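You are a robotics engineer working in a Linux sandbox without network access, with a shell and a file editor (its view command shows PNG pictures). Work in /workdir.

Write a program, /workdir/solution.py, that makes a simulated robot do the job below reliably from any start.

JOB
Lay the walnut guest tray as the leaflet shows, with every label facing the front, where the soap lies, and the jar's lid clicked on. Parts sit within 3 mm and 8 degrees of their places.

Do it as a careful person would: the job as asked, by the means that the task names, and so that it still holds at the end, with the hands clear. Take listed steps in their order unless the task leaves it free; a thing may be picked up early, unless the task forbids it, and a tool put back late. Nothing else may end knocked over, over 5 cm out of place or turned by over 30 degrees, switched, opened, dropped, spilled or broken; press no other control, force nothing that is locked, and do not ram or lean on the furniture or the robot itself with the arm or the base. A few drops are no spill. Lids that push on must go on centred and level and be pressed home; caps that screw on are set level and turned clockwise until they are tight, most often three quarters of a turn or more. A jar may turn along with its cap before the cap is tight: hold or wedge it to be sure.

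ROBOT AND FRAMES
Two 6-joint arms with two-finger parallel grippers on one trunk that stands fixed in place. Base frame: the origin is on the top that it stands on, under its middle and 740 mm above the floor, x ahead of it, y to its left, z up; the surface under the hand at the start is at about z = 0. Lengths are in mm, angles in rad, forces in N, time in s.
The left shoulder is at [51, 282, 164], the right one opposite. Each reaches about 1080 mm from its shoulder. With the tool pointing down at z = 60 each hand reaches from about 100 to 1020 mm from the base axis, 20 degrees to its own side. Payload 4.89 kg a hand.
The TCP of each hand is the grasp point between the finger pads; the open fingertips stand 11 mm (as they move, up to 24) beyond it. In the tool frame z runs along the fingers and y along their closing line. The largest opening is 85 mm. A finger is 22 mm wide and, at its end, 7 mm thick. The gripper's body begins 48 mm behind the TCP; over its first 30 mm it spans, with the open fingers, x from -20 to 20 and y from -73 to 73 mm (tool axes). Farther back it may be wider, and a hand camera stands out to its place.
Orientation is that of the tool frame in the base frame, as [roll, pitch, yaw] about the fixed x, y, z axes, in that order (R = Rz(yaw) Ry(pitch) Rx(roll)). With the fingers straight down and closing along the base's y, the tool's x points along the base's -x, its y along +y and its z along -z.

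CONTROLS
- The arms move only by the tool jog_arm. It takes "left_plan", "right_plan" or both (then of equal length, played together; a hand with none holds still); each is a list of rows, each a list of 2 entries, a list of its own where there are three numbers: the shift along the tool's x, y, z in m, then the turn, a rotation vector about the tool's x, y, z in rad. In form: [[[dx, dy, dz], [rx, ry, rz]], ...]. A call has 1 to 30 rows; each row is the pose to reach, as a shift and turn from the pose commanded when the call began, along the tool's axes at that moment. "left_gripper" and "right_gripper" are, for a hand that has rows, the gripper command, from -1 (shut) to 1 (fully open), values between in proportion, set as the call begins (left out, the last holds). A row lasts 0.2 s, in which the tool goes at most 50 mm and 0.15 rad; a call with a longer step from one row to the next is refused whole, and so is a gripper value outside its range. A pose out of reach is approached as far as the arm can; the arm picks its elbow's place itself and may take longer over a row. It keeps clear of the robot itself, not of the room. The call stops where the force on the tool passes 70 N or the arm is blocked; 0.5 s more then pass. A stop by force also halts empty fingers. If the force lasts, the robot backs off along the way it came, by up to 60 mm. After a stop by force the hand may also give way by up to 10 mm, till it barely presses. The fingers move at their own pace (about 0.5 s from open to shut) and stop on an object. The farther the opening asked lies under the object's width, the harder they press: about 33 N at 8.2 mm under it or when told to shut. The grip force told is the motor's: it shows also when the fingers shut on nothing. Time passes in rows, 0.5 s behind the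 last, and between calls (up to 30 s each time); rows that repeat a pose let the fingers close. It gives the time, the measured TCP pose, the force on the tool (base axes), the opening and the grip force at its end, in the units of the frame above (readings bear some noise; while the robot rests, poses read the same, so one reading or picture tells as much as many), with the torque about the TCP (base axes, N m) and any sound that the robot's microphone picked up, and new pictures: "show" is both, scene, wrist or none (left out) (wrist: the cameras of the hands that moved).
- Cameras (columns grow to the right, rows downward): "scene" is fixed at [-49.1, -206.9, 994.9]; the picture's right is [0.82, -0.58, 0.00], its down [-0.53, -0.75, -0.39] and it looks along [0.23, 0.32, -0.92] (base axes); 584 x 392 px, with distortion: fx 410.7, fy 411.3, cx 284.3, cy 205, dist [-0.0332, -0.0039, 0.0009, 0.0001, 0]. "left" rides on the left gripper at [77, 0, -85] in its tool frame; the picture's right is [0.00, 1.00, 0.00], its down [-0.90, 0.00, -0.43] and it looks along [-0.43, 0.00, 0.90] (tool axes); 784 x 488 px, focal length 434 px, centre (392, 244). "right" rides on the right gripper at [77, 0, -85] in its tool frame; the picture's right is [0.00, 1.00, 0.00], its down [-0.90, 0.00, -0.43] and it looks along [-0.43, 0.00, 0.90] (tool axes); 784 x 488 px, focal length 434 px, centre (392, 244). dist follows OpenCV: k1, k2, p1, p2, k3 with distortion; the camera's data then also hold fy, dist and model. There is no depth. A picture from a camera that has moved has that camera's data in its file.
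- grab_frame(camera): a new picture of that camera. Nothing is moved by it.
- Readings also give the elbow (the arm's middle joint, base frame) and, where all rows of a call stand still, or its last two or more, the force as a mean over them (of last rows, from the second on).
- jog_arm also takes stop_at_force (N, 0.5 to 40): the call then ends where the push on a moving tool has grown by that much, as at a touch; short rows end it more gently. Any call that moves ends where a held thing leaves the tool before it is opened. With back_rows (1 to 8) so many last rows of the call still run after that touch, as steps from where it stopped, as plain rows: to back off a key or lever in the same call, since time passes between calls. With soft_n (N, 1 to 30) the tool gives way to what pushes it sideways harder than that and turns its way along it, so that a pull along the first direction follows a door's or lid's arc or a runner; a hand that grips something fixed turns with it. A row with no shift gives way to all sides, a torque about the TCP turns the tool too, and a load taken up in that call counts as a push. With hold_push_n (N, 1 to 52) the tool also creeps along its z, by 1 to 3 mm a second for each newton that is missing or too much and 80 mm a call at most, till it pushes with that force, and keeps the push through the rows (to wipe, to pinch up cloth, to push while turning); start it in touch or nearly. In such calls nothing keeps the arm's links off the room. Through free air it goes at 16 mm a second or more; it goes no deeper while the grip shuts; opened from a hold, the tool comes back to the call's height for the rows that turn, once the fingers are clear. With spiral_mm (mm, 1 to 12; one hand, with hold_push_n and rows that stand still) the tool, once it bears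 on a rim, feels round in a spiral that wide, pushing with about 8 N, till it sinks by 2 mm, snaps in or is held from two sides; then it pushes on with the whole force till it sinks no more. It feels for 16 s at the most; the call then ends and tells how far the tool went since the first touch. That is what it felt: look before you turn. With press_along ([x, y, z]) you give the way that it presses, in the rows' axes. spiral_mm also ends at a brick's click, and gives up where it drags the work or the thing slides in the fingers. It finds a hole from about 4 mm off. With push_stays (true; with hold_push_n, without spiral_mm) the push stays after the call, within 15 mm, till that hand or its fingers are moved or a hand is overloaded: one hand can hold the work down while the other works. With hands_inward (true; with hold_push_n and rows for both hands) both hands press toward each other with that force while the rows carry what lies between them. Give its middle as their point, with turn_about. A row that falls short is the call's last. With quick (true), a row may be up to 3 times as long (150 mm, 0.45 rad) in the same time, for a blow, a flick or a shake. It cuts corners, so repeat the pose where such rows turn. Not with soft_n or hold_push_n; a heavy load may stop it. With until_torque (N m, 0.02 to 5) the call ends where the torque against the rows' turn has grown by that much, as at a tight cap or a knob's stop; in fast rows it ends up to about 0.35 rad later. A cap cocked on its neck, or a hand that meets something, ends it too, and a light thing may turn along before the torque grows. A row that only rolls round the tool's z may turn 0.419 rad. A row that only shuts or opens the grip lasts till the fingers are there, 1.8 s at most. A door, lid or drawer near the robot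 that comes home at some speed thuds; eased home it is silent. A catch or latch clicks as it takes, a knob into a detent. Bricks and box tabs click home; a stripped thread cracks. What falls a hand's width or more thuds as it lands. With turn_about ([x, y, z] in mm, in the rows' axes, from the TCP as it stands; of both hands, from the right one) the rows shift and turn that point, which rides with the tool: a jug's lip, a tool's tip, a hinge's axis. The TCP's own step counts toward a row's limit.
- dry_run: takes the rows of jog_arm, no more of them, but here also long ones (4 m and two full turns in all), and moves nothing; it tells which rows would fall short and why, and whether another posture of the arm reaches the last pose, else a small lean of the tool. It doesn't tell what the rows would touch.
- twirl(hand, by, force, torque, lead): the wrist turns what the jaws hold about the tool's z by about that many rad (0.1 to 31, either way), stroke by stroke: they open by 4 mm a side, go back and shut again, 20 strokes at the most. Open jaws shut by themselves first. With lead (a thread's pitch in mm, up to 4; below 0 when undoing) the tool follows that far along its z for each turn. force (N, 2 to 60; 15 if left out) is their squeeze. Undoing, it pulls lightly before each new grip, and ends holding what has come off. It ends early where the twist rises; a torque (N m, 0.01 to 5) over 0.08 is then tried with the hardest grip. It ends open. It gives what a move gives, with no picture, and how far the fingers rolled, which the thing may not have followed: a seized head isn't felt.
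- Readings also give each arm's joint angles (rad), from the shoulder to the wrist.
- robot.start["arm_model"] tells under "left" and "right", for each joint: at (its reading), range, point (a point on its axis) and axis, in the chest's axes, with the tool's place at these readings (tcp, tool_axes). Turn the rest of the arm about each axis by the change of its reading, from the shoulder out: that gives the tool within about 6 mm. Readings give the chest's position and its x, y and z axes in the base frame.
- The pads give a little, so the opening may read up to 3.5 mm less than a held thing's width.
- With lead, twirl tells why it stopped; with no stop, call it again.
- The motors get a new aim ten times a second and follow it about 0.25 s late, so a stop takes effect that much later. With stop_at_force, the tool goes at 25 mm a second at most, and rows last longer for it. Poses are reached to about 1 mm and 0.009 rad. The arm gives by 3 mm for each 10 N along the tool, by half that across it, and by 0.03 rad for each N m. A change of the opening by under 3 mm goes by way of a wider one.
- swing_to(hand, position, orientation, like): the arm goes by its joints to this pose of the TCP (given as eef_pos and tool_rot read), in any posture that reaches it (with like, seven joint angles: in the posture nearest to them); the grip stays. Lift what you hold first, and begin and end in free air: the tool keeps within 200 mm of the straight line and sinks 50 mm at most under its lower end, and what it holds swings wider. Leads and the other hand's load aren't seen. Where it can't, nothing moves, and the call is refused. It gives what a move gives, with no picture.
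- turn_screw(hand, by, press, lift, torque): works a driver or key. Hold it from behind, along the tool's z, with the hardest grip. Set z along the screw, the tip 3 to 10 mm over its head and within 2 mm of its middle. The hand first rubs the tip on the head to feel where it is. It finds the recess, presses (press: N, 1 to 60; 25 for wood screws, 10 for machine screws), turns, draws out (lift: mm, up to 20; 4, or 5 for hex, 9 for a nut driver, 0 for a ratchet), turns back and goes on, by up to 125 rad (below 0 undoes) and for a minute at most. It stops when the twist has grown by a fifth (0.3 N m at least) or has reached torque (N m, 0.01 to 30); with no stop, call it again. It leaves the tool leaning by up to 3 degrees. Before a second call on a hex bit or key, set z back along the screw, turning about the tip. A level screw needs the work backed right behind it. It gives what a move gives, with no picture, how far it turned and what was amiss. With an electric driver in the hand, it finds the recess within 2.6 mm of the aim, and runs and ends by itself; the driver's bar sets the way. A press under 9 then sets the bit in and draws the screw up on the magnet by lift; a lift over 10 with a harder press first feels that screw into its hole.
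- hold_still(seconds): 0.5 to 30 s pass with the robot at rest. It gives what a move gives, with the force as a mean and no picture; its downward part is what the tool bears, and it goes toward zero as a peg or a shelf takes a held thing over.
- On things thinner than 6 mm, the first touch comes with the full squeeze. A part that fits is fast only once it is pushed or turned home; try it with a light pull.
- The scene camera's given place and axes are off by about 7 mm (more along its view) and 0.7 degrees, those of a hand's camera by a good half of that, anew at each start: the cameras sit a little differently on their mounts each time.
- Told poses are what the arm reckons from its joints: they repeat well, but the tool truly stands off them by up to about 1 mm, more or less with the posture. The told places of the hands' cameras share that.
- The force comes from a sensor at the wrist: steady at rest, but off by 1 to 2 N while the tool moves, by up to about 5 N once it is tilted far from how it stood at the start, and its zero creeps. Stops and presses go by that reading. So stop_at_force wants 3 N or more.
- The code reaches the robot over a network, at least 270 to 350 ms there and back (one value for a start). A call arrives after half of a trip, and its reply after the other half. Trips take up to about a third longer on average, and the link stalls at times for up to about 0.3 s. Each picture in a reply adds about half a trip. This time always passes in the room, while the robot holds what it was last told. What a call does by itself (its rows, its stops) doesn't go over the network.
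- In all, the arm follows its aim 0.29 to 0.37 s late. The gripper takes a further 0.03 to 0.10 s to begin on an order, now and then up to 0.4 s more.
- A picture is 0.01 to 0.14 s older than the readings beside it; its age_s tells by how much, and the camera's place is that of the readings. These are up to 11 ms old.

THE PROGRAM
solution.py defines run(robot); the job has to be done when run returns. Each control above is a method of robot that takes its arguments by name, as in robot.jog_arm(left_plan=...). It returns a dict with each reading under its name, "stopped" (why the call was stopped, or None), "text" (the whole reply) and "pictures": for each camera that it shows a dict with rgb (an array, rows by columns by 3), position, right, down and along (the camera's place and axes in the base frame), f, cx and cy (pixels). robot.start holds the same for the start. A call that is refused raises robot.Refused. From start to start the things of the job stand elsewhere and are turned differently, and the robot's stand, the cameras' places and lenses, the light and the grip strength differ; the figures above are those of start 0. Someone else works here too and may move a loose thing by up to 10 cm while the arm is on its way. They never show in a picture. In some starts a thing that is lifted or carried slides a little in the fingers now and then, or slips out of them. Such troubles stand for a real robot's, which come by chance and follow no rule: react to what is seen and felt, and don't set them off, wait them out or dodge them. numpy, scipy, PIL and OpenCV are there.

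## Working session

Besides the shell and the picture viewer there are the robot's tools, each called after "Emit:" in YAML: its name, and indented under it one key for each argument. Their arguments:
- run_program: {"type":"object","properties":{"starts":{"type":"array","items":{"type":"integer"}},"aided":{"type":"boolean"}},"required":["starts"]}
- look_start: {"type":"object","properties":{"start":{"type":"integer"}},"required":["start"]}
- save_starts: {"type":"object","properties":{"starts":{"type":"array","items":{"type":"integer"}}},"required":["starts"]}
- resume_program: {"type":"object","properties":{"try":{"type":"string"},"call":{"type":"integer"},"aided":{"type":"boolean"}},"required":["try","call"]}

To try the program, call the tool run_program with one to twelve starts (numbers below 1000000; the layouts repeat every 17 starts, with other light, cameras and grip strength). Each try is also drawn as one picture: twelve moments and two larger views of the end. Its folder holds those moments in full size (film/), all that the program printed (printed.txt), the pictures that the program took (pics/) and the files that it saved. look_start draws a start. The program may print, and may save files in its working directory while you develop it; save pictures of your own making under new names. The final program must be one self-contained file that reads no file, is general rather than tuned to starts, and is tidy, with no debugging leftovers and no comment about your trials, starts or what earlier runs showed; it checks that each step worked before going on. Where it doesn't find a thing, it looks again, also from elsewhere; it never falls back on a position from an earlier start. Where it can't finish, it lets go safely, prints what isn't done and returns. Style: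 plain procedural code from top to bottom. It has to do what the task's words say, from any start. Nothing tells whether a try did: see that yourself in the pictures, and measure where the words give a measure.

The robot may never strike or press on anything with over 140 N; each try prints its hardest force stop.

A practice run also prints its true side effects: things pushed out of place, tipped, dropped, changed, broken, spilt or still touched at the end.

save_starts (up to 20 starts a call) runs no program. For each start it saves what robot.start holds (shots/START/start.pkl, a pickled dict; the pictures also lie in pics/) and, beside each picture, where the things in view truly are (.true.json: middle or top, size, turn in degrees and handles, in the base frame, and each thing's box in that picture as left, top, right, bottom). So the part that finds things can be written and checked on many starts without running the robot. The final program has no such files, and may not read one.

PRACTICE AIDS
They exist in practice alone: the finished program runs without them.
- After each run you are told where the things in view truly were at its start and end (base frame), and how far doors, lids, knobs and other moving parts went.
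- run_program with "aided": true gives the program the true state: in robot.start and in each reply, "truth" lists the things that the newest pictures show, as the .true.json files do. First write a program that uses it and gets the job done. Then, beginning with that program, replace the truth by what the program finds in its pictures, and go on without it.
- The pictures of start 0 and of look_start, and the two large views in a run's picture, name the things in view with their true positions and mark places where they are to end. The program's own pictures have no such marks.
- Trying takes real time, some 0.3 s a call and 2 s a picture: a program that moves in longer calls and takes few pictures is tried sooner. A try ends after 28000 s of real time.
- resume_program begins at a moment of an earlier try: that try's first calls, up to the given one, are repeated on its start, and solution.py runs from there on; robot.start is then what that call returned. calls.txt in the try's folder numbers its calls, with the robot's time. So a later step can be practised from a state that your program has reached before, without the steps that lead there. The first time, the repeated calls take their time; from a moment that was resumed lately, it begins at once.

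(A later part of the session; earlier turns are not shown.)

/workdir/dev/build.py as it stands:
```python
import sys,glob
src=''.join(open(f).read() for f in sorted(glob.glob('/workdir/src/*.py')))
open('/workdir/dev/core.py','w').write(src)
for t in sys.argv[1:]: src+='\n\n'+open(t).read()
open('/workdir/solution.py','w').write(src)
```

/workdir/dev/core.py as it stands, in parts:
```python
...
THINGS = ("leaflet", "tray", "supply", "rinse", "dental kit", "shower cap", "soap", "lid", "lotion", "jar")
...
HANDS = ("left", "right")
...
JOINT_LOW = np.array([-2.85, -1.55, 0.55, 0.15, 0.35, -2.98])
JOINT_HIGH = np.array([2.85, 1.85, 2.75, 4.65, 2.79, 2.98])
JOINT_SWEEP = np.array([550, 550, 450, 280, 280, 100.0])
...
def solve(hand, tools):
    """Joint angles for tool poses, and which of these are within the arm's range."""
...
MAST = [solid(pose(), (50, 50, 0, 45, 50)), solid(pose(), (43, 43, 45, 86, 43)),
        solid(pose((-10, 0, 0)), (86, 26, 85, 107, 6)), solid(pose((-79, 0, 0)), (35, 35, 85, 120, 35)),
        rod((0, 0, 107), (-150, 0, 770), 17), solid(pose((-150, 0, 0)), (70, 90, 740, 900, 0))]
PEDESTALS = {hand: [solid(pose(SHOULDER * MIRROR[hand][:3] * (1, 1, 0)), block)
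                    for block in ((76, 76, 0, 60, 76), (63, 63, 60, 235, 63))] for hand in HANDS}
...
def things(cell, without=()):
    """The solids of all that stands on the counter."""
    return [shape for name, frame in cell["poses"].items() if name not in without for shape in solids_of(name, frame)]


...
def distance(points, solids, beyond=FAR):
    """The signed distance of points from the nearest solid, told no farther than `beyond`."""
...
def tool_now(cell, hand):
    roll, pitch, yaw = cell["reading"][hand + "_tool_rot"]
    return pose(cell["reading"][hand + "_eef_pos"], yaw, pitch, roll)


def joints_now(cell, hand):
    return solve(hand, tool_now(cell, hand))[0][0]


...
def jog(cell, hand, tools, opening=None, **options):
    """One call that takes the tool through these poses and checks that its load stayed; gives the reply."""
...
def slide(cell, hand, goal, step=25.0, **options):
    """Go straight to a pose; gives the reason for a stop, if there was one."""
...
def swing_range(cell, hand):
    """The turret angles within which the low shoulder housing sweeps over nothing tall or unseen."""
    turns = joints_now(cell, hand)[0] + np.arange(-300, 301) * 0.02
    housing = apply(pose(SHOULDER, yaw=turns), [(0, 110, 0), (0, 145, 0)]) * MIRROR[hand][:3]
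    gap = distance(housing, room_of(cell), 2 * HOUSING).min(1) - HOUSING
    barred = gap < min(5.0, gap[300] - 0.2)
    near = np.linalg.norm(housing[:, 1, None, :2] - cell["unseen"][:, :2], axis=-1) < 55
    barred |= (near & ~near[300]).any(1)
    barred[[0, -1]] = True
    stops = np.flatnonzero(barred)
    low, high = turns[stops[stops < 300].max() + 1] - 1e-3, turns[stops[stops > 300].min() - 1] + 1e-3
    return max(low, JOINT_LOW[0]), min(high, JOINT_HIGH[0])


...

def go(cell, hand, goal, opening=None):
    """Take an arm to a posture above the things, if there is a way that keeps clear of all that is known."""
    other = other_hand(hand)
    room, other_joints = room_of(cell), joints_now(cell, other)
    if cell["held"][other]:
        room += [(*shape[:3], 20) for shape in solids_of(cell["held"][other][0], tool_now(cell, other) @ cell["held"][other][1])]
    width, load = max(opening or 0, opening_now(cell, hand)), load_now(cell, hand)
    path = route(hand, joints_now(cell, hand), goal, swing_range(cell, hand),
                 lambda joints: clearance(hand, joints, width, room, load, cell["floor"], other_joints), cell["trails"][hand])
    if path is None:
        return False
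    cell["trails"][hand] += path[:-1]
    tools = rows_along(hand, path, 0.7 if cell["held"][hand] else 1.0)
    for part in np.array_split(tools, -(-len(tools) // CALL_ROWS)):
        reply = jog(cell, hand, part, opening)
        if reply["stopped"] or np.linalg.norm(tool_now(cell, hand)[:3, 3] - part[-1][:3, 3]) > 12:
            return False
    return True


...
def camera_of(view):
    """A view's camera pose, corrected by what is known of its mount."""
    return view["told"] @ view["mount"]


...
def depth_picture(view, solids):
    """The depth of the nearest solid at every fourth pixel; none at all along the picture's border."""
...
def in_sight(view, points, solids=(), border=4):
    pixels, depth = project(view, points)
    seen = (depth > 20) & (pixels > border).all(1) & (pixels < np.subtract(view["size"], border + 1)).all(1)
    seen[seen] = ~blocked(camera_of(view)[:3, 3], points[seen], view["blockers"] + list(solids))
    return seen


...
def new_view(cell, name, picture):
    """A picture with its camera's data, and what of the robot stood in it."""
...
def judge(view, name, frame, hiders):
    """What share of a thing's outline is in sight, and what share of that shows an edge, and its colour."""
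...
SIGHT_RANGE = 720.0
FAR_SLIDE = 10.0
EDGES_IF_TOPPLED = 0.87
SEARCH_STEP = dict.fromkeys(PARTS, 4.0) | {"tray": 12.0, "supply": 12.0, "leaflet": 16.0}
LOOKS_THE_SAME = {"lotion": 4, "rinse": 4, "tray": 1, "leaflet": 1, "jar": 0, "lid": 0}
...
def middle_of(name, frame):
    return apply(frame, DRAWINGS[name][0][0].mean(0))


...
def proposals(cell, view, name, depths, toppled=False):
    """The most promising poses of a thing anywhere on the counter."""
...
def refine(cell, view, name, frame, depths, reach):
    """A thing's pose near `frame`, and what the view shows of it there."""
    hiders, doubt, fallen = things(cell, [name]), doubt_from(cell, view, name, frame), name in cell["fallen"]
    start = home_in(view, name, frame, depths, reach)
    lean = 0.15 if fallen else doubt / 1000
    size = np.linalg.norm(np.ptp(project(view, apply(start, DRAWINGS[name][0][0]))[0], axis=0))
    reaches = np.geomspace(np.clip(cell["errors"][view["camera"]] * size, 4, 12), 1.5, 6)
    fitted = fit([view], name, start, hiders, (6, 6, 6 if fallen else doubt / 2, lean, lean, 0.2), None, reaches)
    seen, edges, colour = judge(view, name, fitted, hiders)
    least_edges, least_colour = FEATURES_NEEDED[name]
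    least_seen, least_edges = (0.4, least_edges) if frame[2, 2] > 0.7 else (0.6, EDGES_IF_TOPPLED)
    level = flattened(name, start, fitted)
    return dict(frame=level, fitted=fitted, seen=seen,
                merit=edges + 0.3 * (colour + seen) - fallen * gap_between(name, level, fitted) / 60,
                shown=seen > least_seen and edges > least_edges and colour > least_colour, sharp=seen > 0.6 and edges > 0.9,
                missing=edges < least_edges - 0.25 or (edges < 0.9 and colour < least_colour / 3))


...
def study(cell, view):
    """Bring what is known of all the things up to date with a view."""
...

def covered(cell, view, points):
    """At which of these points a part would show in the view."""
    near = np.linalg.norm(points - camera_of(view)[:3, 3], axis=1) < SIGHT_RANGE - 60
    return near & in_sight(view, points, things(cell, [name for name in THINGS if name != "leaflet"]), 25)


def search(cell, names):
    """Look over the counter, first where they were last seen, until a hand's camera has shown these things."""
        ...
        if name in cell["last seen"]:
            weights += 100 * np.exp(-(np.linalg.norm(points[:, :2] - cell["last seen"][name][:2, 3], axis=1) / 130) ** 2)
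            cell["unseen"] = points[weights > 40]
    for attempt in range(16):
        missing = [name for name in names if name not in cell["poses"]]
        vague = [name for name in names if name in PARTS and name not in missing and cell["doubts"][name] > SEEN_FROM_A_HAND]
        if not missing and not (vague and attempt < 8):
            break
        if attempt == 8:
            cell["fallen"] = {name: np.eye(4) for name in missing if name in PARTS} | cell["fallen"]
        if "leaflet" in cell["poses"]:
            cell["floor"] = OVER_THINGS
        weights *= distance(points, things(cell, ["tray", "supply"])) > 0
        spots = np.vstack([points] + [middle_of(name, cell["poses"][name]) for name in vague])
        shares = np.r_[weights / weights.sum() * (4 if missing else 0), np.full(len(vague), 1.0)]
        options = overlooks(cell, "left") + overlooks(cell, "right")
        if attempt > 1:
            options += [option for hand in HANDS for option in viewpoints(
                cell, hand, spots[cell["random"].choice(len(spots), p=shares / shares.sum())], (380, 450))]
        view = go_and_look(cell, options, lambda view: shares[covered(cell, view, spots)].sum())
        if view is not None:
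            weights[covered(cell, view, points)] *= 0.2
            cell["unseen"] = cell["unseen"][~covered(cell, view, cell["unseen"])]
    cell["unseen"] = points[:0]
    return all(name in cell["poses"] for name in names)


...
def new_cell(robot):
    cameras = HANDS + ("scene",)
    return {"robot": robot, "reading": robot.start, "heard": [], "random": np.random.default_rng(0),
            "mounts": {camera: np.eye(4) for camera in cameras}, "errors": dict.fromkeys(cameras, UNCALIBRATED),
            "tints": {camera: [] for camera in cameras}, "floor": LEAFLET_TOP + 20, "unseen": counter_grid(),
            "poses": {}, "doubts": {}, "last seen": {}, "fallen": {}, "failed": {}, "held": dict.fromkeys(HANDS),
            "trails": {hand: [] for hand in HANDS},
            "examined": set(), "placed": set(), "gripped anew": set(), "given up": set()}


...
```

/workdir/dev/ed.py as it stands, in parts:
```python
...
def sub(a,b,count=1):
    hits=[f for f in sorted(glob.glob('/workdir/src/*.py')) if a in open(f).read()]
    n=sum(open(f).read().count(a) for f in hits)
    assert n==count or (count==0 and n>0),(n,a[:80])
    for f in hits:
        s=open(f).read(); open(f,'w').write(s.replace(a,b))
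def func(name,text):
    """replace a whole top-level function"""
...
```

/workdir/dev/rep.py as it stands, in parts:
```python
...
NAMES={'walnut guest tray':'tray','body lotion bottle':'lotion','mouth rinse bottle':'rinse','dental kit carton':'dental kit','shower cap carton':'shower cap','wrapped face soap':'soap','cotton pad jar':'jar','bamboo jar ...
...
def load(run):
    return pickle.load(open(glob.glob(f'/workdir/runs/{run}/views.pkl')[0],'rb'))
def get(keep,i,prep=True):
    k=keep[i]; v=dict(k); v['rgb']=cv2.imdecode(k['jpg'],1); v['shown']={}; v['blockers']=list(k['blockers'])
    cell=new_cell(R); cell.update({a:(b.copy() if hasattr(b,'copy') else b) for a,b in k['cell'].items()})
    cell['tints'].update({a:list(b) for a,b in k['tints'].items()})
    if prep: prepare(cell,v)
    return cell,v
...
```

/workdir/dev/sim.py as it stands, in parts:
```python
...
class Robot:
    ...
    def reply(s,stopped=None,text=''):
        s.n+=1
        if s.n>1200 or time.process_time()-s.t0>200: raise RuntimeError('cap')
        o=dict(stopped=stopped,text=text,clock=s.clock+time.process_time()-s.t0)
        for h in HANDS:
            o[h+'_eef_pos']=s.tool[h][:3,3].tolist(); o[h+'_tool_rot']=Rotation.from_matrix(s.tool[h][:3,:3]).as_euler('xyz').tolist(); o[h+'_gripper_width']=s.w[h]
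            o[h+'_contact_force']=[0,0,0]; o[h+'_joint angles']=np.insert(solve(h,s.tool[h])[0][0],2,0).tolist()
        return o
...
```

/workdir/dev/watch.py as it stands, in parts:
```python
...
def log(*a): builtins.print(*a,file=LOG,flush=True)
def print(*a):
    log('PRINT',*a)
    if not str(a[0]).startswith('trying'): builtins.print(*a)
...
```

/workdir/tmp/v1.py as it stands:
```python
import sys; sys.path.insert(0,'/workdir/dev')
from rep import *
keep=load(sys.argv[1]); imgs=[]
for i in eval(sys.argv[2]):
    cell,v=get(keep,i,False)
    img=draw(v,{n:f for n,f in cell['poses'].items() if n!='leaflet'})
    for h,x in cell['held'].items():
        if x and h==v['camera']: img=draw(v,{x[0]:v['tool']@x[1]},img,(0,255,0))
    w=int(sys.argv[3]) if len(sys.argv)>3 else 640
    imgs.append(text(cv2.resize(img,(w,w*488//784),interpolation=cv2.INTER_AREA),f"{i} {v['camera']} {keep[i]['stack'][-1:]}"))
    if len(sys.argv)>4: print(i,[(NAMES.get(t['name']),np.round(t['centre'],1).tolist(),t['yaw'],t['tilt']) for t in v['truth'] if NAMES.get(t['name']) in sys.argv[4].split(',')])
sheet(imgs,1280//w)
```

```bash
cd /workdir && cat dev/data.py; ls shots | tr '\n' ' '; ls runs/*/views.pkl | wc -l; cat > tmp/f3.py <<'E'
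import sys; sys.path.insert(0,'/workdir/dev')
from rep import *
import json
names=sys.argv[1].split(',')
for s in sorted(int(x) for x in os.listdir('shots') if x.isdigit())[int(sys.argv[2])::2]:
    st=pickle.load(open(f'shots/{s}/start.pkl','rb'))
    class Rb: start=st
    cell=new_cell(Rb); v=new_view(cell,'scene',st['pictures']['scene']); study(cell,v)
    tr=json.load(open(glob.glob(f'shots/{s}/pics/*scene.true.json')[0]))
    tr=tr if isinstance(tr,list) else next(x for x in tr.values() if isinstance(x,list))
    T={NAMES.get(t['name']):t for t in tr}
    for n in names:
        c=dict(cell); c['poses']={m:f for m,f in cell['poses'].items() if m!=n}
        hid=things(c); depths=np.minimum(depth_picture(v,v['blockers']),depth_picture(v,hid))
        taken=things(c,['tray','supply'])+MAST+PEDESTALS['left']+PEDESTALS['right']
        out=[]
        for f in proposals(c,v,n,depths):
            r=refine(c,v,n,f,depths,1.2*SEARCH_STEP[n]); j=judge(v,n,r['fitted'],hid)
            ok=n in T and np.linalg.norm(r['frame'][:2,3]-T[n]['centre'][:2])<25
            if distance(middle_of(n,r['frame']),taken)>-2 and j[0]>.4 and j[1]>.5 and j[2]>.2: out.append(('T' if ok else 'F',*np.round(j,2).tolist()))
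        best={k:max([o for o in out if o[0]==k],key=lambda o:o[2],default='') for k in 'TF'}
        print(s,n,'listed' if n in T else '-',best['T'],best['F'],flush=True)
E
(timeout 500 python tmp/f3.py lotion 0 > tmp/o0.txt 2>&1 &  timeout 500 python tmp/f3.py lotion 1 > tmp/o1.txt 2>&1; wait); cat tmp/o0.txt tmp/o1.txt | sort -n
```

```text
import sys,glob,pickle,time
sys.path.insert(0,'/workdir/dev')
from core import *
np.set_printoptions(suppress=True,precision=2,linewidth=170)
NAMES={'walnut guest tray':'tray','body lotion bottle':'lotion','mouth rinse bottle':'rinse','dental kit carton':'dental kit','shower cap carton':'shower cap','wrapped face soap':'soap','cotton pad jar':'jar','bamboo jar lid':'lid','guest tray leaflet':'leaflet','white supply tray':'supply'}
RUNS={int(d.split('start')[1]):d for d in sorted(glob.glob('/workdir/runs/01[012]_start*'))}
def views(s): return pickle.load(open(RUNS[s]+'/views.pkl','rb'))
def truth(v): return {NAMES[t['name']]:pose((t['centre'][0],t['centre'][1],t['foot_top_z'][0]),np.radians(t['yaw'])) for t in v['truth'] if t['name'] in NAMES and t['tilt']<10}
def crop(v,centre,half,size,img=None):
    img=v['rgb'] if img is None else img
    M=np.array([[size/2/half,0,0],[0,size/2/half,0]]); M[:,2]=size/2-0.5-np.array(centre)*size/2/half
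    return cv2.warpAffine(img,M,(size,size),flags=cv2.INTER_CUBIC),M
def sheet(ims,cols,path='/workdir/tmp/a.png'):
    ims=list(ims)+[np.zeros_like(ims[0])]*(-len(ims)%cols)
    cv2.imwrite(path,np.vstack([np.hstack(ims[i:i+cols]) for i in range(0,len(ims),cols)])[...,::-1])
def fake_cell(): return dict(poses={},doubts={n:1 for n in THINGS},fallen={},placed=set(),examined=set(),held=dict(left=None,right=None),errors=dict(left=.004,right=.004,scene=.025),**{'last seen':{}},tints={n:[] for n in HANDS+('scene',)})
def hiders_of(T,name): return [s for n,f in T.items() if n!=name for s in solids_of(n,f)]
def draw(v,name,frame,img,M=None,col=(255,0,0),hiders=()):
    P,o,_=outline(v,name,frame,300); P=P[in_sight(v,P+o,hiders)]; p=project(v,P)[0]
    if M is not None: p=p@M[:,:2].T+M[:,2]
    for x,y in p: cv2.circle(img,(int(x*16),int(y*16)),8,col,-1,cv2.LINE_AA,4)
FREE=(10,10,10,.03,.03,.1)
def scatter(panels,path='/workdir/tmp/a.png',size=300):
    ims=[]
    for title,pts in panels.items():
        im=np.full((size+20,size+20,3),255,np.uint8)
        for k in range(11): im[10+k*size//10,10:-10]=im[10:-10,10+k*size//10]=220
        for x,y,r,c in pts: cv2.circle(im,(10+int(np.clip(x,0,1)*size),10+int((1-np.clip(y,0,1))*size)),int(r),c,1,cv2.LINE_AA)
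        cv2.putText(im,title,(14,28),0,.6,(0,0,0)); ims.append(im)
    sheet(ims,5,path)
0 1 10 11 12 13 14 15 16 17 18 19 2 20 21 22 23 24 25 26 27 28 29 3 30 31 32 4 46 5 6 63 7 8 80 9 97 41
0 lotion listed ('T', 1.0, 0.75, 0.61) ('F', 0.67, 0.62, 0.25)
1 lotion listed ('T', 1.0, 0.74, 0.45) 
2 lotion listed ('T', 0.94, 0.87, 0.46) ('F', 0.88, 0.58, 0.22)
3 lotion listed ('T', 1.0, 0.85, 0.48) 
4 lotion listed ('T', 1.0, 0.75, 0.57) ('F', 0.84, 0.59, 0.38)
5 lotion listed ('T', 0.72, 0.79, 0.58) 
6 lotion listed  
7 lotion listed ('T', 1.0, 0.88, 0.5) ('F', 0.67, 0.64, 0.24)
8 lotion listed ('T', 1.0, 0.77, 0.32) 
9 lotion listed ('T', 1.0, 0.88, 0.5) 
10 lotion listed ('T', 1.0, 0.8, 0.46) ('F', 0.8, 0.64, 0.31)
11 lotion listed ('T', 1.0, 0.9, 0.43) 
12 lotion listed  
13 lotion listed ('T', 1.0, 0.71, 0.6) 
14 lotion listed  
15 lotion listed  
16 lotion listed ('T', 1.0, 0.72, 0.57) 
17 lotion listed ('T', 1.0, 0.76, 0.56) ('F', 0.87, 0.5, 0.34)
18 lotion listed ('T', 1.0, 0.7, 0.46) 
19 lotion listed  ('F', 1.0, 0.6, 0.22)
20 lotion listed ('T', 1.0, 0.82, 0.54) 
21 lotion listed  
22 lotion listed ('T', 1.0, 0.68, 0.54) 
23 lotion listed ('T', 1.0, 0.89, 0.28) 
24 lotion listed ('T', 1.0, 0.92, 0.45) 
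25 lotion listed  
26 lotion listed ('T', 1.0, 0.84, 0.64) 
27 lotion listed  ('F', 0.65, 0.6, 0.26)
28 lotion listed  
29 lotion listed  
30 lotion -  
31 lotion listed ('T', 0.66, 0.82, 0.29) 
32 lotion listed ('T', 0.69, 0.88, 0.6) 
46 lotion listed ('T', 1.0, 0.9, 0.37) ('F', 0.88, 0.61, 0.47)
63 lotion listed  
80 lotion listed  
97 lotion listed  
```

```bash
cd /workdir && cat dev/ed.py && cp -r src tmp/src_023 && python - <<'E'
import sys; sys.path.insert(0,'dev')
from ed import *
sub('''EDGES_IF_TOPPLED = 0.87
''','''EDGES_IF_TOPPLED, EDGES_IF_FAINT = 0.87, 0.66
''')
sub('''    least_seen, least_edges = (0.4, least_edges) if frame[2, 2] > 0.7 else (0.6, EDGES_IF_TOPPLED)
''','''    if name == "lotion" and view["camera"] == "scene":
        least_edges = EDGES_IF_FAINT
    least_seen, least_edges = (0.4, least_edges) if frame[2, 2] > 0.7 else (0.6, EDGES_IF_TOPPLED)
''')
func('covered','''def covered(cell, view, points):
    """At which of these points a part would show in the view, up to its top."""
    hiders = things(cell, [name for name in THINGS if name != "leaflet"])
    near = np.linalg.norm(points - camera_of(view)[:3, 3], axis=1) < SIGHT_RANGE - 60
    return near & in_sight(view, points, hiders, 25) & in_sight(view, points * (1, 1, 0) + (0, 0, 75), hiders, 10)
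''')
sub('''        if attempt == 8:
            cell["fallen"] =''','''        if attempt == 10:
            cell["unseen"] = points[:0]
        if attempt == 8:
            cell["fallen"] =''')
sub('''    cell["unseen"] = points[:0]
    return all(''','''    cell["unseen"], cell["stops"] = points[:0], {}
    return all(''')
sub('''    low, high = turns[stops[stops < 300].max() + 1] - 1e-3, turns[stops[stops > 300].min() - 1] + 1e-3
    return max(low, JOINT_LOW[0]), min(high, JOINT_HIGH[0])
''','''    low, high = turns[stops[stops < 300].max() + 1] - 1e-3, turns[stops[stops > 300].min() - 1] + 1e-3
    return max(low, JOINT_LOW[0]), min(high, JOINT_HIGH[0])
''')
sub('''    barred[[0, -1]] = True
''','''    for way in (-1, 1):
        barred |= way * turns > way * cell["stops"].get((hand, way), way * np.inf)
    barred[[0, -1]] = True
''')
sub('''def go(cell, hand, goal, opening=None):''','''def back_off(cell, hand, tools):
    """After a move through these poses has met something: go back a few of them, and swing no farther that way."""
    joints, now = solve(hand, tools)[0], joints_now(cell, hand)
    reached = np.linalg.norm((joints - now) * JOINT_SWEEP, axis=1).argmin()
    way = 1 if joints[min(reached + 2, len(joints) - 1), 0] > joints[max(reached - 4, 0), 0] else -1
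    cell["stops"][hand, way] = now[0] - 0.1 * way
    slide(cell, hand, tools[max(reached - 4, 0)])


def go(cell, hand, goal, opening=None):''')
sub('''        reply = jog(cell, hand, part, opening)
        if reply["stopped"] or np.linalg.norm(tool_now(cell, hand)[:3, 3] - part[-1][:3, 3]) > 12:
            return False
''','''        origin, reply = tool_now(cell, hand), jog(cell, hand, part, opening)
        if reply["stopped"] or re.search(hand + "[a-z ]* leant on", reply["text"]):
            back_off(cell, hand, np.array([origin, *part]))
            return False
        if np.linalg.norm(tool_now(cell, hand)[:3, 3] - part[-1][:3, 3]) > 12:
            return False
''')
sub('''            "trails": {hand: [] for hand in HANDS},
''','''            "trails": {hand: [] for hand in HANDS}, "stops": {},
''')
E
python dev/build.py dev/watch.py && grep -n "stops" src/*.py
```

```text
import glob
def sub(a,b,count=1):
    hits=[f for f in sorted(glob.glob('/workdir/src/*.py')) if a in open(f).read()]
    n=sum(open(f).read().count(a) for f in hits)
    assert n==count or (count==0 and n>0),(n,a[:80])
    for f in hits:
        s=open(f).read(); open(f,'w').write(s.replace(a,b))
def func(name,text):
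    """replace a whole top-level function"""
    import re
    for f in sorted(glob.glob('/workdir/src/*.py')):
        s=open(f).read(); m=re.search(r'^def %s\(.*?(?=\n\n\n\S|\n*\Z)'%name,s,re.S|re.M)
        if m:
            if text.strip(): s=s[:m.start()]+text.strip('\n')+s[m.end():]
            else: s=s[:m.start()].rstrip('\n')+s[m.end():]
            open(f,'w').write(s); return
    raise KeyError(name)
src/b_motion.py:162:        barred |= way * turns > way * cell["stops"].get((hand, way), way * np.inf)
src/b_motion.py:164:    stops = np.flatnonzero(barred)
src/b_motion.py:165:    low, high = turns[stops[stops < 300].max() + 1] - 1e-3, turns[stops[stops > 300].min() - 1] + 1e-3
src/b_motion.py:180:    cell["stops"][hand, way] = now[0] - 0.1 * way
src/f_search.py:52:    cell["unseen"], cell["stops"] = points[:0], {}
src/h_handle.py:282:            "trails": {hand: [] for hand in HANDS}, "stops": {},
```

```bash
cd /workdir && python - <<'E'
import sys; sys.path.insert(0,'dev')
from ed import *
sub('''    for way in (-1, 1):
        barred |= way * turns > way * cell["stops"].get((hand, way), way * np.inf)
    barred[[0, -1]] = True
    stops = np.flatnonzero(barred)
    low, high = turns[stops[stops < 300].max() + 1] - 1e-3, turns[stops[stops > 300].min() - 1] + 1e-3
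''','''    for way in (-1, 1):
        barred |= way * turns > max(way * cell["stops"].get((hand, way), way * np.inf), way * turns[300])
    barred[[0, -1]] = True
    bars = np.flatnonzero(barred)
    low, high = turns[bars[bars < 300].max() + 1] - 1e-3, turns[bars[bars > 300].min() - 1] + 1e-3
''')
E
cat dev/watch.py > tmp/tail_lean.py; cat >> tmp/tail_lean.py <<'E'
CAP=75; EDGES_IF_FAINT=0.8
def covered(cell, view, points):
    near = np.linalg.norm(points - camera_of(view)[:3, 3], axis=1) < SIGHT_RANGE - 60
    return near & in_sight(view, points, things(cell, [name for name in THINGS if name != "leaflet"]), 25)
_bo=back_off
def back_off(cell,hand,tools):
    a=joints_now(cell,hand); _bo(cell,hand,tools); log('BACKOFF',hand,a,joints_now(cell,hand),cell['stops'],swing_range(cell,hand))
E
python dev/build.py tmp/tail_lean.py; cat dev/dig.sh
```

```text
#!/bin/bash
# short digest of runs matching $1
for d in /workdir/runs/$1; do
echo "== $(basename $d): $(grep -c ' view ' $d/log.txt) views, $(grep -c SPIRAL $d/log.txt) spirals, $(tail -1 $d/calls.txt | cut -d' ' -f1-3)"
grep -E "PRINT|LOSE|ERR|MOVED|UNSEEN|LYING|out of reach|joints|Error|False|inplace|set_down|plan_move.*(None|array)|^  ! " $d/log.txt | grep -v -E "\[.set_down.\] [a-z]* *(held[^U]*)?$|calibrate .* -> False|it sank and bears|heard: snap'\]|guest tray is laid|where the push|touch" | sed 's/^ *//' | cut -c1-${2:-170} | head -${3:-25}
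done
```

Emit:
run_program:
  starts: [1]
  aided: true

```text
start 1: the program ran to its end; ended at 218 s after 76 calls; force stops 0; side effects: none; picture: runs/024_start1/film.png
truly, at the start (base frame, mm): walnut guest tray middle [132.0, -162.0, 11.0], turned -82.0 degrees; body lotion bottle middle [33.0, 263.0, 41.0], turned 6.0 degrees; mouth rinse bottle middle [293.0, -40.0, 41.0], turned -67.0 degrees; dental kit carton middle [317.0, 41.0, 45.0], turned 129.0 degrees; shower cap carton middle [288.0, 116.0, 31.0], turned 26.0 degrees; wrapped face soap middle [124.0, 285.0, 19.0], turned -90.0 degrees; cotton pad jar middle [126.0, 180.0, 27.0], turned -90.0 degrees; bamboo jar lid middle [126.0, 90.0, 13.0], turned -90.0 degrees; guest tray leaflet middle [486.0, 30.0, 133.0], turned -92.0 degrees
truly, at the end (base frame, mm): walnut guest tray middle [132.0, -162.0, 11.0], turned -82.0 degrees; body lotion bottle middle [72.0, 263.0, 30.0], turned 4.0 degrees; mouth rinse bottle middle [293.0, -40.0, 41.0], turned -67.0 degrees; dental kit carton middle [317.0, 41.0, 45.0], turned 129.0 degrees; shower cap carton middle [288.0, 116.0, 31.0], turned 26.0 degrees; wrapped face soap middle [125.0, 285.0, 19.0], turned -89.0 degrees; cotton pad jar middle [126.0, 180.0, 27.0], turned -90.0 degrees; bamboo jar lid middle [126.0, 90.0, 13.0], turned -90.0 degrees
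EXC RuntimeError('call cap')
```

```bash
cd /workdir && cut -c1-230 runs/024_start1/log.txt | head -50; python tmp/v1.py 024_start1 "range(2,14)" 426 lotion
```

```text
      view 0  s ['survey'] letrsurideshli +leaflet[480.  28.   0.] +tray[ 128. -166.    0.] +supply[155. 188.  -0.] +rinse[287. -44.   0.] +dental kit[310.  38.   0.] +shower cap[280. 112.   0.] +lid[119.  84.   4.]
      view 1  s ['overview'] letrsurideshlija +jar[119. 174.   4.]
  overview ->  | call 4 clock 20.1 cpu 1
      view 2  r ['survey'] trsurideshsolija +soap[118. 287.   4.]
      view 3  l ['survey'] susolija
      view 4  l ['survey'] surideshsolija
      view 5  r ['survey'] tr
  ! 22 72.6 ['the left upper arm leant on something, up to 5 N']
  ! 23 74.5 ['the left upper arm leant on something, up to 60 N']
BACKOFF left [ 0.05 -0.3   1.76  1.18  1.37  1.61] [-0.07 -0.36  1.58  1.02  1.42  1.15] {('left', 1): np.float64(-0.04543154418387549)} (np.float64(-2.85), np.float64(-0.06441357099413969))
  ! 24 77.7 ['the left upper arm leant on something, up to 113 N', 'stopped in row 12 (left hand): the arm was blocked (upper arm on something outside); the commanded pose is now the measured one']
  ! 25 79.6 ['the left upper arm leant on something, up to 26 N']
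BACKOFF left [-0.06 -0.47  1.19  0.69  1.55  0.22] [-0.07 -0.41  1.38  0.85  1.48  0.68] {('left', 1): np.float64(-0.04543154418387549), ('left', -1): np.float64(0.04251933852670067)} (np.float64(-0.06735434434383475), np.float64(
  ! 27 84.3 ['the left upper arm leant on something, up to 19 N']
  ! 28 86.0 ['the left upper arm leant on something, up to 21 N']
BACKOFF left [-0.06 -0.5   1.1   0.6   1.57  0.01] [-0.07 -0.46  1.24  0.72  1.53  0.33] {('left', 1): np.float64(-0.16032342690996806), ('left', -1): np.float64(0.04251933852670067)} (np.float64(-0.0678774474910131), np.float64(-
  ! 29 88.2 ['the left upper arm leant on something, up to 12 N']
BACKOFF left [-0.06 -0.5   1.11  0.61  1.57  0.01] [-0.07 -0.46  1.22  0.7   1.53  0.29] {('left', 1): np.float64(-0.16032342690996806), ('left', -1): np.float64(0.03709084323662029)} (np.float64(-0.07377976324132507), np.float64(
      view 6  r ['survey'] lesuridesh
      view 7  r ['survey'] trrilija
      view 8  l ['survey'] trsushsolija
      view 9  r ['survey'] trridesoli
      view 10  l ['survey'] trrilija
      view 11  r ['survey'] rideshso
      view 12  r ['survey'] lija
      view 13  r ['survey'] letrrideshli
      view 14  r ['survey'] trsudeshlija
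      view 15  r ['survey'] sudeshlija
Traceback (most recent call last):
  File "solution.py", line 1909, in run
    try: _run(Spy(robot))
         ~~~~^^^^^^^^^^^^
  File "solution.py", line 1823, in run
    for _ in range(3 if survey(cell) else 0):
                        ~~~~~~^^^^^^
  File "solution.py", line 1873, in f
    r=inner(cell,*a,**k)
  File "solution.py", line 1798, in survey
    search(cell, THINGS)
    ~~~~~~^^^^^^^^^^^^^^
  File "solution.py", line 1222, in search
    view = go_and_look(cell, options, lambda view: shares[covered(cell, view, spots)].sum())
  File "solution.py", line 683, in go_and_look
    return look(cell, hand)
  File "solution.py", line 1143, in look
    return study(cell, snap(cell, camera))
                       ~~~~^^^^^^^^^^^^^^
  File "solution.py", line 638, in snap
    return new_view(cell, name, cell["robot"].grab_frame(camera=name)["pictures"][name])
                                ~~~~~~~~~~~~~~~~~~~~~~~~^^^^^^^^^^^^^
2 [('lotion', [33.0, 263.0, 41.0], 6.0, 0)]
3 [('lotion', [33.0, 263.0, 41.0], 6.0, 0)]
4 [('lotion', [33.0, 263.0, 41.0], 6.0, 0)]
5 [('lotion', [33.0, 263.0, 41.0], 6.0, 0)]
6 [('lotion', [72.0, 263.0, 30.0], 4.0, 66)]
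7 [('lotion', [72.0, 263.0, 30.0], 4.0, 66)]
8 [('lotion', [72.0, 263.0, 30.0], 4.0, 66)]
9 [('lotion', [72.0, 263.0, 30.0], 4.0, 66)]
10 [('lotion', [72.0, 263.0, 30.0], 4.0, 66)]
11 [('lotion', [72.0, 263.0, 30.0], 4.0, 66)]
12 [('lotion', [72.0, 263.0, 30.0], 4.0, 66)]
13 [('lotion', [72.0, 263.0, 30.0], 4.0, 66)]
```

View /workdir/tmp/a.png

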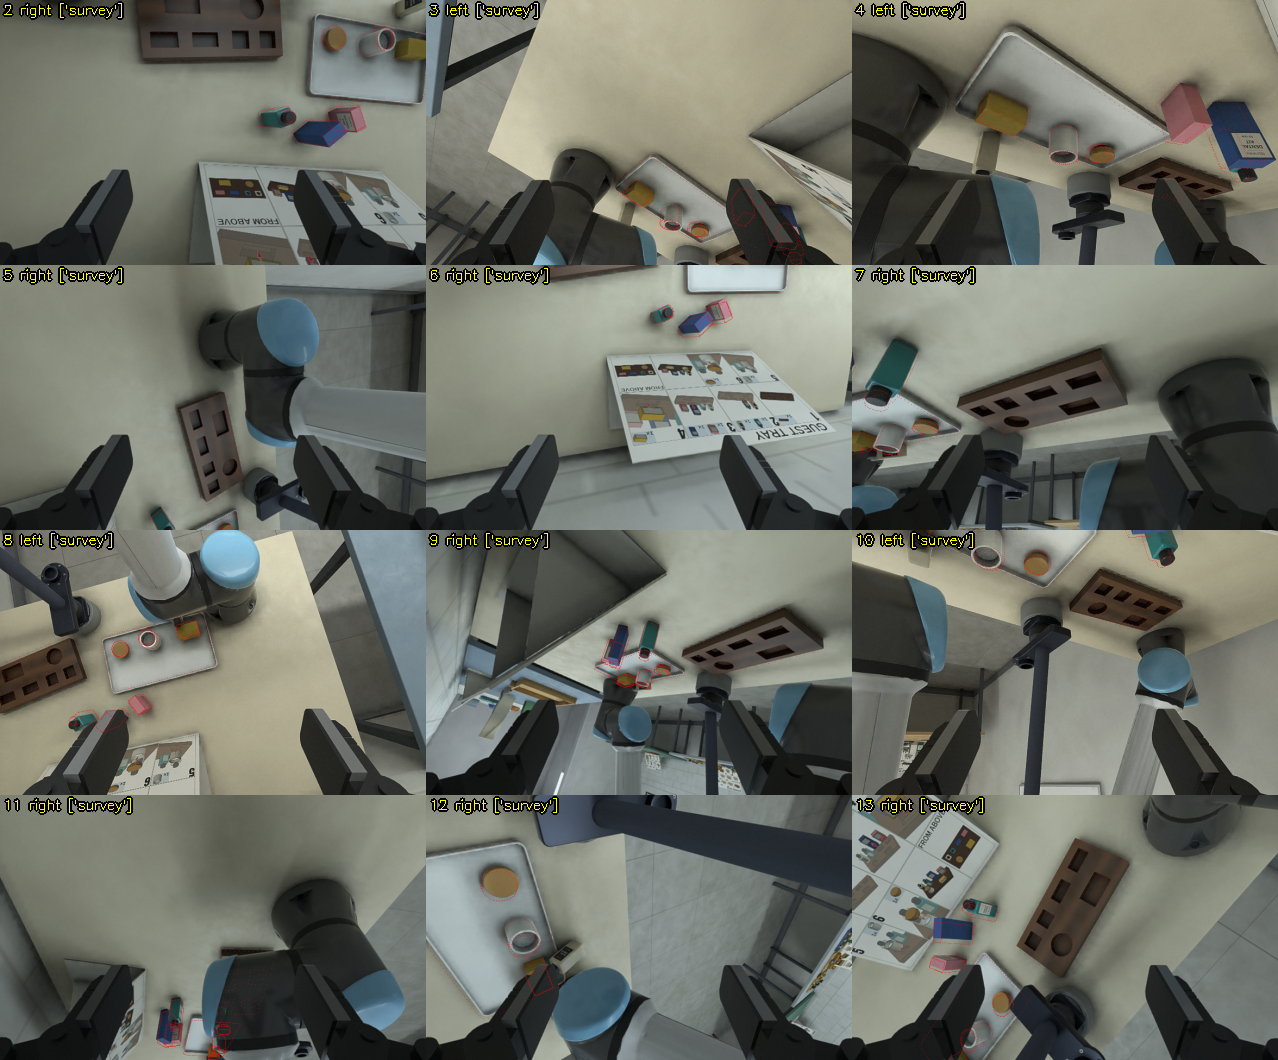

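```bash
cd /workdir && python - <<'E'
import sys; sys.path.insert(0,'dev')
from ed import *
func('back_off','''def back_off(cell, hand, tools):
    """After a move through these poses has met something: go back along them, and swing no farther that way."""
    joints = solve(hand, tools)[0]
    reached = np.linalg.norm((joints - joints_now(cell, hand)) * JOINT_SWEEP, axis=1).argmin()
    way = 1 if joints[:reached + 2, 0].mean() > joints[0, 0] else -1
    cell["stops"][hand, way] = joints[0, 0]
    jog(cell, hand, tools[reached::-1])
''')
E
sed -i 's/CAP=75/CAP=50/' tmp/tail_lean.py; python dev/build.py tmp/tail_lean.py
```

```text
(no output)
```

Emit:
run_program:
  starts: [1]
  aided: true

```text
start 1: the program ran to its end; ended at 161 s after 51 calls; force stops 0; side effects: none; picture: runs/025_start1/film.png
truly, at the start (base frame, mm): walnut guest tray middle [132.0, -162.0, 11.0], turned -82.0 degrees; body lotion bottle middle [33.0, 263.0, 41.0], turned 6.0 degrees; mouth rinse bottle middle [293.0, -40.0, 41.0], turned -67.0 degrees; dental kit carton middle [317.0, 41.0, 45.0], turned 129.0 degrees; shower cap carton middle [288.0, 116.0, 31.0], turned 26.0 degrees; wrapped face soap middle [124.0, 285.0, 19.0], turned -90.0 degrees; cotton pad jar middle [126.0, 180.0, 27.0], turned -90.0 degrees; bamboo jar lid middle [126.0, 90.0, 13.0], turned -90.0 degrees; guest tray leaflet middle [486.0, 30.0, 133.0], turned -92.0 degrees
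truly, at the end (base frame, mm): walnut guest tray middle [132.0, -162.0, 11.0], turned -82.0 degrees; body lotion bottle middle [30.0, 264.0, 41.0], turned 6.0 degrees; mouth rinse bottle middle [293.0, -40.0, 41.0], turned -67.0 degrees; dental kit carton middle [317.0, 41.0, 45.0], turned 129.0 degrees; shower cap carton middle [288.0, 116.0, 31.0], turned 26.0 degrees; wrapped face soap middle [124.0, 285.0, 19.0], turned -90.0 degrees; cotton pad jar middle [126.0, 180.0, 27.0], turned -90.0 degrees; bamboo jar lid middle [126.0, 90.0, 13.0], turned -90.0 degrees; white supply tray middle [160.0, 190.0, 7.0], turned -90.0 degrees; guest tray leaflet middle [486.0, 30.0, 133.0], turned -92.0 degrees
EXC RuntimeError('call cap')
```

```bash
cd /workdir && grep -v -E "^ +(File|try|for|r=|~|search|view =|return)" runs/025_start1/log.txt | cut -c1-230 | head -30
```

```text
      view 0  s ['survey'] letrsurideshli +leaflet[480.  28.   0.] +tray[ 128. -166.    0.] +supply[155. 188.  -0.] +rinse[287. -44.   0.] +dental kit[310.  38.   0.] +shower cap[280. 112.   0.] +lid[119.  84.   4.]
      view 1  s ['overview'] letrsurideshlija +jar[119. 174.   4.]
  overview ->  | call 4 clock 20.1 cpu 1
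      view 2  r ['survey'] trsurideshsolija +soap[118. 287.   4.]
      view 3  l ['survey'] susolija
      view 4  l ['survey'] surideshsolija
      view 5  r ['survey'] tr
  ! 22 71.9 ['the left upper arm leant on something, up to 8 N']
BACKOFF left [ 0.05 -0.3   1.75  1.18  1.37  1.61] [-0.37 -0.51  1.11  0.6   1.56 -0.04] {('left', 1): np.float64(-0.35893052341093024)} (np.float64(-2.85), np.float64(-0.37130608952637645))
      view 6  r ['survey'] trri
      view 7  r ['survey'] 
      view 8  l ['survey'] trsurideshsolija
      view 9  l ['survey'] trsudeshsolija
      view 10  r ['survey'] li
      view 11  r ['survey'] suliloja +lotion[ 26. 264.   0.]
      view 12  r ['calibrate'] tr
Traceback (most recent call last):
RuntimeError: call cap
```

```bash
cd /workdir && python dev/build.py dev/watch.py
```

```text
(no output)
```

Emit:
run_program:
  starts: [120,128,130,131,132,134,135,119]
  aided: true

```text
start 120: the program ran to its end; ended at 911 s after 375 calls; force stops 0; side effects: none; picture: runs/026_start120/film.png
truly, at the start (base frame, mm): walnut guest tray middle [132.0, -162.0, 11.0], turned -82.0 degrees; body lotion bottle middle [33.0, 263.0, 41.0], turned 6.0 degrees; mouth rinse bottle middle [293.0, -40.0, 41.0], turned -67.0 degrees; dental kit carton middle [317.0, 41.0, 45.0], turned 129.0 degrees; shower cap carton middle [288.0, 116.0, 31.0], turned 26.0 degrees; cotton pad jar middle [126.0, 180.0, 27.0], turned -90.0 degrees; bamboo jar lid middle [126.0, 90.0, 13.0], turned -90.0 degrees; guest tray leaflet middle [486.0, 30.0, 133.0], turned -92.0 degrees
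truly, at the end (base frame, mm): walnut guest tray middle [132.0, -163.0, 11.0], turned -82.0 degrees; body lotion bottle middle [149.0, -61.0, 47.0], turned -82.0 degrees; mouth rinse bottle middle [157.0, -113.0, 47.0], turned -82.0 degrees; dental kit carton middle [166.0, -177.0, 51.0], turned -82.0 degrees; shower cap carton middle [175.0, -247.0, 37.0], turned -82.0 degrees; wrapped face soap middle [109.0, -221.0, 21.0], turned -82.0 degrees; cotton pad jar middle [94.0, -97.0, 29.0], turned 72.0 degrees; bamboo jar lid middle [94.0, -97.0, 54.0], turned -49.0 degrees
The guest tray is laid.

start 128: the program ran to its end; ended at 879 s after 367 calls; force stops 0; side effects: none; picture: runs/026_start128/film.png
truly, at the start (base frame, mm): walnut guest tray middle [205.0, -193.0, 11.0], turned -10.0 degrees; body lotion bottle middle [380.0, 258.0, 41.0], turned 142.0 degrees; mouth rinse bottle middle [209.0, 215.0, 45.0], turned 166.0 degrees; dental kit carton middle [50.0, 173.0, 45.0], turned 112.0 degrees; shower cap carton middle [181.0, -38.0, 31.0], turned -117.0 degrees; wrapped face soap middle [136.0, 282.0, 19.0], turned -92.0 degrees; cotton pad jar middle [134.0, 177.0, 27.0], turned -92.0 degrees; bamboo jar lid middle [140.0, 103.0, 13.0], turned 94.0 degrees; guest tray leaflet middle [508.0, -53.0, 133.0], turned -89.0 degrees
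truly, at the end (base frame, mm): walnut guest tray middle [206.0, -193.0, 11.0], turned -10.0 degrees; body lotion bottle middle [114.0, -146.0, 47.0], turned -9.0 degrees; mouth rinse bottle middle [167.0, -155.0, 47.0], turned -10.0 degrees; dental kit carton middle [231.0, -166.0, 51.0], turned -10.0 degrees; shower cap carton middle [299.0, -177.0, 37.0], turned -10.0 degrees; wrapped face soap middle [254.0, -232.0, 21.0], turned -10.0 degrees; cotton pad jar middle [131.0, -208.0, 29.0], turned -175.0 degrees; bamboo jar lid middle [131.0, -208.0, 54.0], turned 87.0 degrees
The guest tray is laid.

start 130: the program ran to its end; ended at 1210 s after 455 calls; force stops 0; side effects: gt dental on the floor; picture: runs/026_start130/film.png
truly, at the start (base frame, mm): walnut guest tray middle [150.0, -143.0, 11.0], turned -85.0 degrees; body lotion bottle middle [87.0, 98.0, 41.0], turned -6.0 degrees; mouth rinse bottle middle [258.0, -30.0, 41.0], turned 164.0 degrees; dental kit carton middle [-7.0, 298.0, 45.0], turned 38.0 degrees; shower cap carton middle [272.0, 370.0, 31.0], turned 31.0 degrees; wrapped face soap middle [212.0, 243.0, 19.0], turned -88.0 degrees; cotton pad jar middle [217.0, 145.0, 27.0], turned -173.0 degrees; bamboo jar lid middle [212.0, 71.0, 13.0], turned 37.0 degrees; guest tray leaflet middle [478.0, -62.0, 133.0], turned -81.0 degrees; white supply tray middle [248.0, 186.0, 7.0], turned -87.0 degrees
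truly, at the end (base frame, mm): walnut guest tray middle [150.0, -143.0, 11.0], turned -85.0 degrees; body lotion bottle middle [172.0, -43.0, 47.0], turned -85.0 degrees; mouth rinse bottle middle [176.0, -96.0, 47.0], turned -85.0 degrees; dental kit carton middle [-202.0, 414.0, -728.0], turned 158.0 degrees; shower cap carton middle [188.0, -230.0, 37.0], turned -85.0 degrees; wrapped face soap middle [124.0, -201.0, 21.0], turned -85.0 degrees; cotton pad jar middle [115.0, -76.0, 29.0], turned 154.0 degrees; bamboo jar lid middle [115.0, -76.0, 55.0], turned -143.0 degrees
Not done: the dental kit is not in its place

start 131: the program ran to its end; ended at 1061 s after 426 calls; force stops 0; side effects: none; picture: runs/026_start131/film.png
truly, at the start (base frame, mm): walnut guest tray middle [168.0, 119.0, 11.0], turned 84.0 degrees; body lotion bottle middle [90.0, -117.0, 45.0], turned 2.0 degrees; mouth rinse bottle middle [43.0, 164.0, 41.0], turned -16.0 degrees; dental kit carton middle [334.0, -273.0, 45.0], turned -83.0 degrees; shower cap carton middle [-3.0, -211.0, 31.0], turned 0.0 degrees; wrapped face soap middle [176.0, -285.0, 19.0], turned 90.0 degrees; cotton pad jar middle [155.0, -177.0, 27.0], turned 87.0 degrees; bamboo jar lid middle [174.0, -90.0, 13.0], turned 90.0 degrees
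truly, at the end (base frame, mm): walnut guest tray middle [167.0, 119.0, 11.0], turned 84.0 degrees; body lotion bottle middle [127.0, 24.0, 47.0], turned 84.0 degrees; mouth rinse bottle middle [41.0, 119.0, 15.0], turned -10.0 degrees; dental kit carton middle [138.0, 142.0, 51.0], turned 84.0 degrees; shower cap carton middle [146.0, 211.0, 37.0], turned 84.0 degrees; wrapped face soap middle [203.0, 170.0, 21.0], turned 84.0 degrees; cotton pad jar middle [187.0, 46.0, 29.0], turned 148.0 degrees; bamboo jar lid middle [187.0, 46.0, 54.0], turned -51.0 degrees
Not done: the rinse is not in its place

start 132: the program ran to its end; ended at 1200 s after 475 calls; force stops 0; side effects: none; picture: runs/026_start132/film.png
truly, at the start (base frame, mm): walnut guest tray middle [108.0, -180.0, 11.0], turned -85.0 degrees; body lotion bottle middle [309.0, 302.0, 41.0], turned 177.0 degrees; mouth rinse bottle middle [385.0, 114.0, 41.0], turned -121.0 degrees; dental kit carton middle [15.0, 116.0, 45.0], turned 156.0 degrees; shower cap carton middle [221.0, -136.0, 31.0], turned 107.0 degrees; wrapped face soap middle [124.0, 235.0, 19.0], turned -90.0 degrees; cotton pad jar middle [134.0, 119.0, 27.0], turned -10.0 degrees; bamboo jar lid middle [126.0, 40.0, 13.0], turned -90.0 degrees; guest tray leaflet middle [421.0, -149.0, 133.0], turned -94.0 degrees
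truly, at the end (base frame, mm): walnut guest tray middle [108.0, -176.0, 11.0], turned -86.0 degrees; body lotion bottle middle [131.0, -77.0, 47.0], turned -86.0 degrees; mouth rinse bottle middle [135.0, -130.0, 47.0], turned -86.0 degrees; dental kit carton middle [141.0, -195.0, 51.0], turned -86.0 degrees; shower cap carton middle [145.0, -264.0, 37.0], turned -86.0 degrees; wrapped face soap middle [81.0, -233.0, 21.0], turned -85.0 degrees; cotton pad jar middle [76.0, -108.0, 29.0], turned -21.0 degrees; bamboo jar lid middle [76.0, -108.0, 54.0], turned -98.0 degrees
The guest tray is laid.

start 134: the program ran to its end; ended at 847 s after 368 calls; force stops 0; side effects: none; picture: runs/026_start134/film.png
truly, at the start (base frame, mm): walnut guest tray middle [153.0, -187.0, 11.0], turned 77.0 degrees; body lotion bottle middle [-26.0, 114.0, 41.0], turned -140.0 degrees; mouth rinse bottle middle [197.0, 150.0, 45.0], turned 83.0 degrees; dental kit carton middle [307.0, 119.0, 45.0], turned -58.0 degrees; shower cap carton middle [385.0, 231.0, 31.0], turned 154.0 degrees; wrapped face soap middle [137.0, 294.0, 19.0], turned -126.0 degrees; cotton pad jar middle [122.0, 175.0, 27.0], turned -89.0 degrees; bamboo jar lid middle [124.0, 85.0, 13.0], turned -89.0 degrees; guest tray leaflet middle [493.0, -49.0, 133.0], turned -95.0 degrees
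truly, at the end (base frame, mm): walnut guest tray middle [153.0, -185.0, 11.0], turned 77.0 degrees; body lotion bottle middle [100.0, -273.0, 47.0], turned 76.0 degrees; mouth rinse bottle middle [112.0, -221.0, 47.0], turned 77.0 degrees; dental kit carton middle [128.0, -159.0, 51.0], turned 77.0 degrees; shower cap carton middle [144.0, -92.0, 37.0], turned 76.0 degrees; wrapped face soap middle [196.0, -139.0, 21.0], turned 76.0 degrees; cotton pad jar middle [164.0, -261.0, 29.0], turned -86.0 degrees; bamboo jar lid middle [164.0, -261.0, 55.0], turned -128.0 degrees
The guest tray is laid.

start 135: the program ran to its end; ended at 983 s after 401 calls; force stops 0; side effects: none; picture: runs/026_start135/film.png
truly, at the start (base frame, mm): walnut guest tray middle [143.0, -154.0, 11.0], turned -92.0 degrees; body lotion bottle middle [372.0, 245.0, 41.0], turned 159.0 degrees; mouth rinse bottle middle [268.0, -123.0, 41.0], turned 121.0 degrees; dental kit carton middle [-34.0, 232.0, 45.0], turned 128.0 degrees; shower cap carton middle [215.0, 378.0, 31.0], turned -135.0 degrees; wrapped face soap middle [124.0, 285.0, 19.0], turned -90.0 degrees; cotton pad jar middle [138.0, 196.0, 27.0], turned 68.0 degrees; bamboo jar lid middle [143.0, 113.0, 13.0], turned 111.0 degrees; guest tray leaflet middle [447.0, -119.0, 133.0], turned -79.0 degrees; white supply tray middle [160.0, 190.0, 7.0], turned -90.0 degrees
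truly, at the end (base frame, mm): walnut guest tray middle [143.0, -154.0, 11.0], turned -92.0 degrees; body lotion bottle middle [177.0, -57.0, 47.0], turned -92.0 degrees; mouth rinse bottle middle [175.0, -110.0, 47.0], turned -92.0 degrees; dental kit carton middle [173.0, -174.0, 51.0], turned -92.0 degrees; shower cap carton middle [171.0, -244.0, 37.0], turned -92.0 degrees; wrapped face soap middle [111.0, -207.0, 21.0], turned -92.0 degrees; cotton pad jar middle [118.0, -81.0, 29.0], turned 55.0 degrees; bamboo jar lid middle [118.0, -81.0, 54.0], turned -73.0 degrees
The guest tray is laid.

start 119: the program ran to its end; ended at 897 s after 376 calls; force stops 0; side effects: none; picture: runs/026_start119/film.png
truly, at the start (base frame, mm): walnut guest tray middle [152.0, -144.0, 11.0], turned -83.0 degrees; body lotion bottle middle [300.0, 330.0, 41.0], turned 166.0 degrees; mouth rinse bottle middle [315.0, -14.0, 41.0], turned -77.0 degrees; dental kit carton middle [-41.0, 235.0, 45.0], turned -16.0 degrees; shower cap carton middle [285.0, 152.0, 31.0], turned -109.0 degrees; wrapped face soap middle [124.0, 285.0, 19.0], turned -90.0 degrees; cotton pad jar middle [126.0, 180.0, 27.0], turned -90.0 degrees; bamboo jar lid middle [127.0, 74.0, 13.0], turned 79.0 degrees; guest tray leaflet middle [481.0, 20.0, 133.0], turned -92.0 degrees
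truly, at the end (base frame, mm): walnut guest tray middle [152.0, -145.0, 11.0], turned -82.0 degrees; body lotion bottle middle [170.0, -43.0, 47.0], turned -82.0 degrees; mouth rinse bottle middle [176.0, -96.0, 47.0], turned -82.0 degrees; dental kit carton middle [186.0, -160.0, 51.0], turned -81.0 degrees; shower cap carton middle [195.0, -230.0, 37.0], turned -82.0 degrees; wrapped face soap middle [129.0, -204.0, 21.0], turned -82.0 degrees; cotton pad jar middle [116.0, -79.0, 29.0], turned 90.0 degrees; bamboo jar lid middle [116.0, -79.0, 54.0], turned 30.0 degrees
The guest tray is laid.
```

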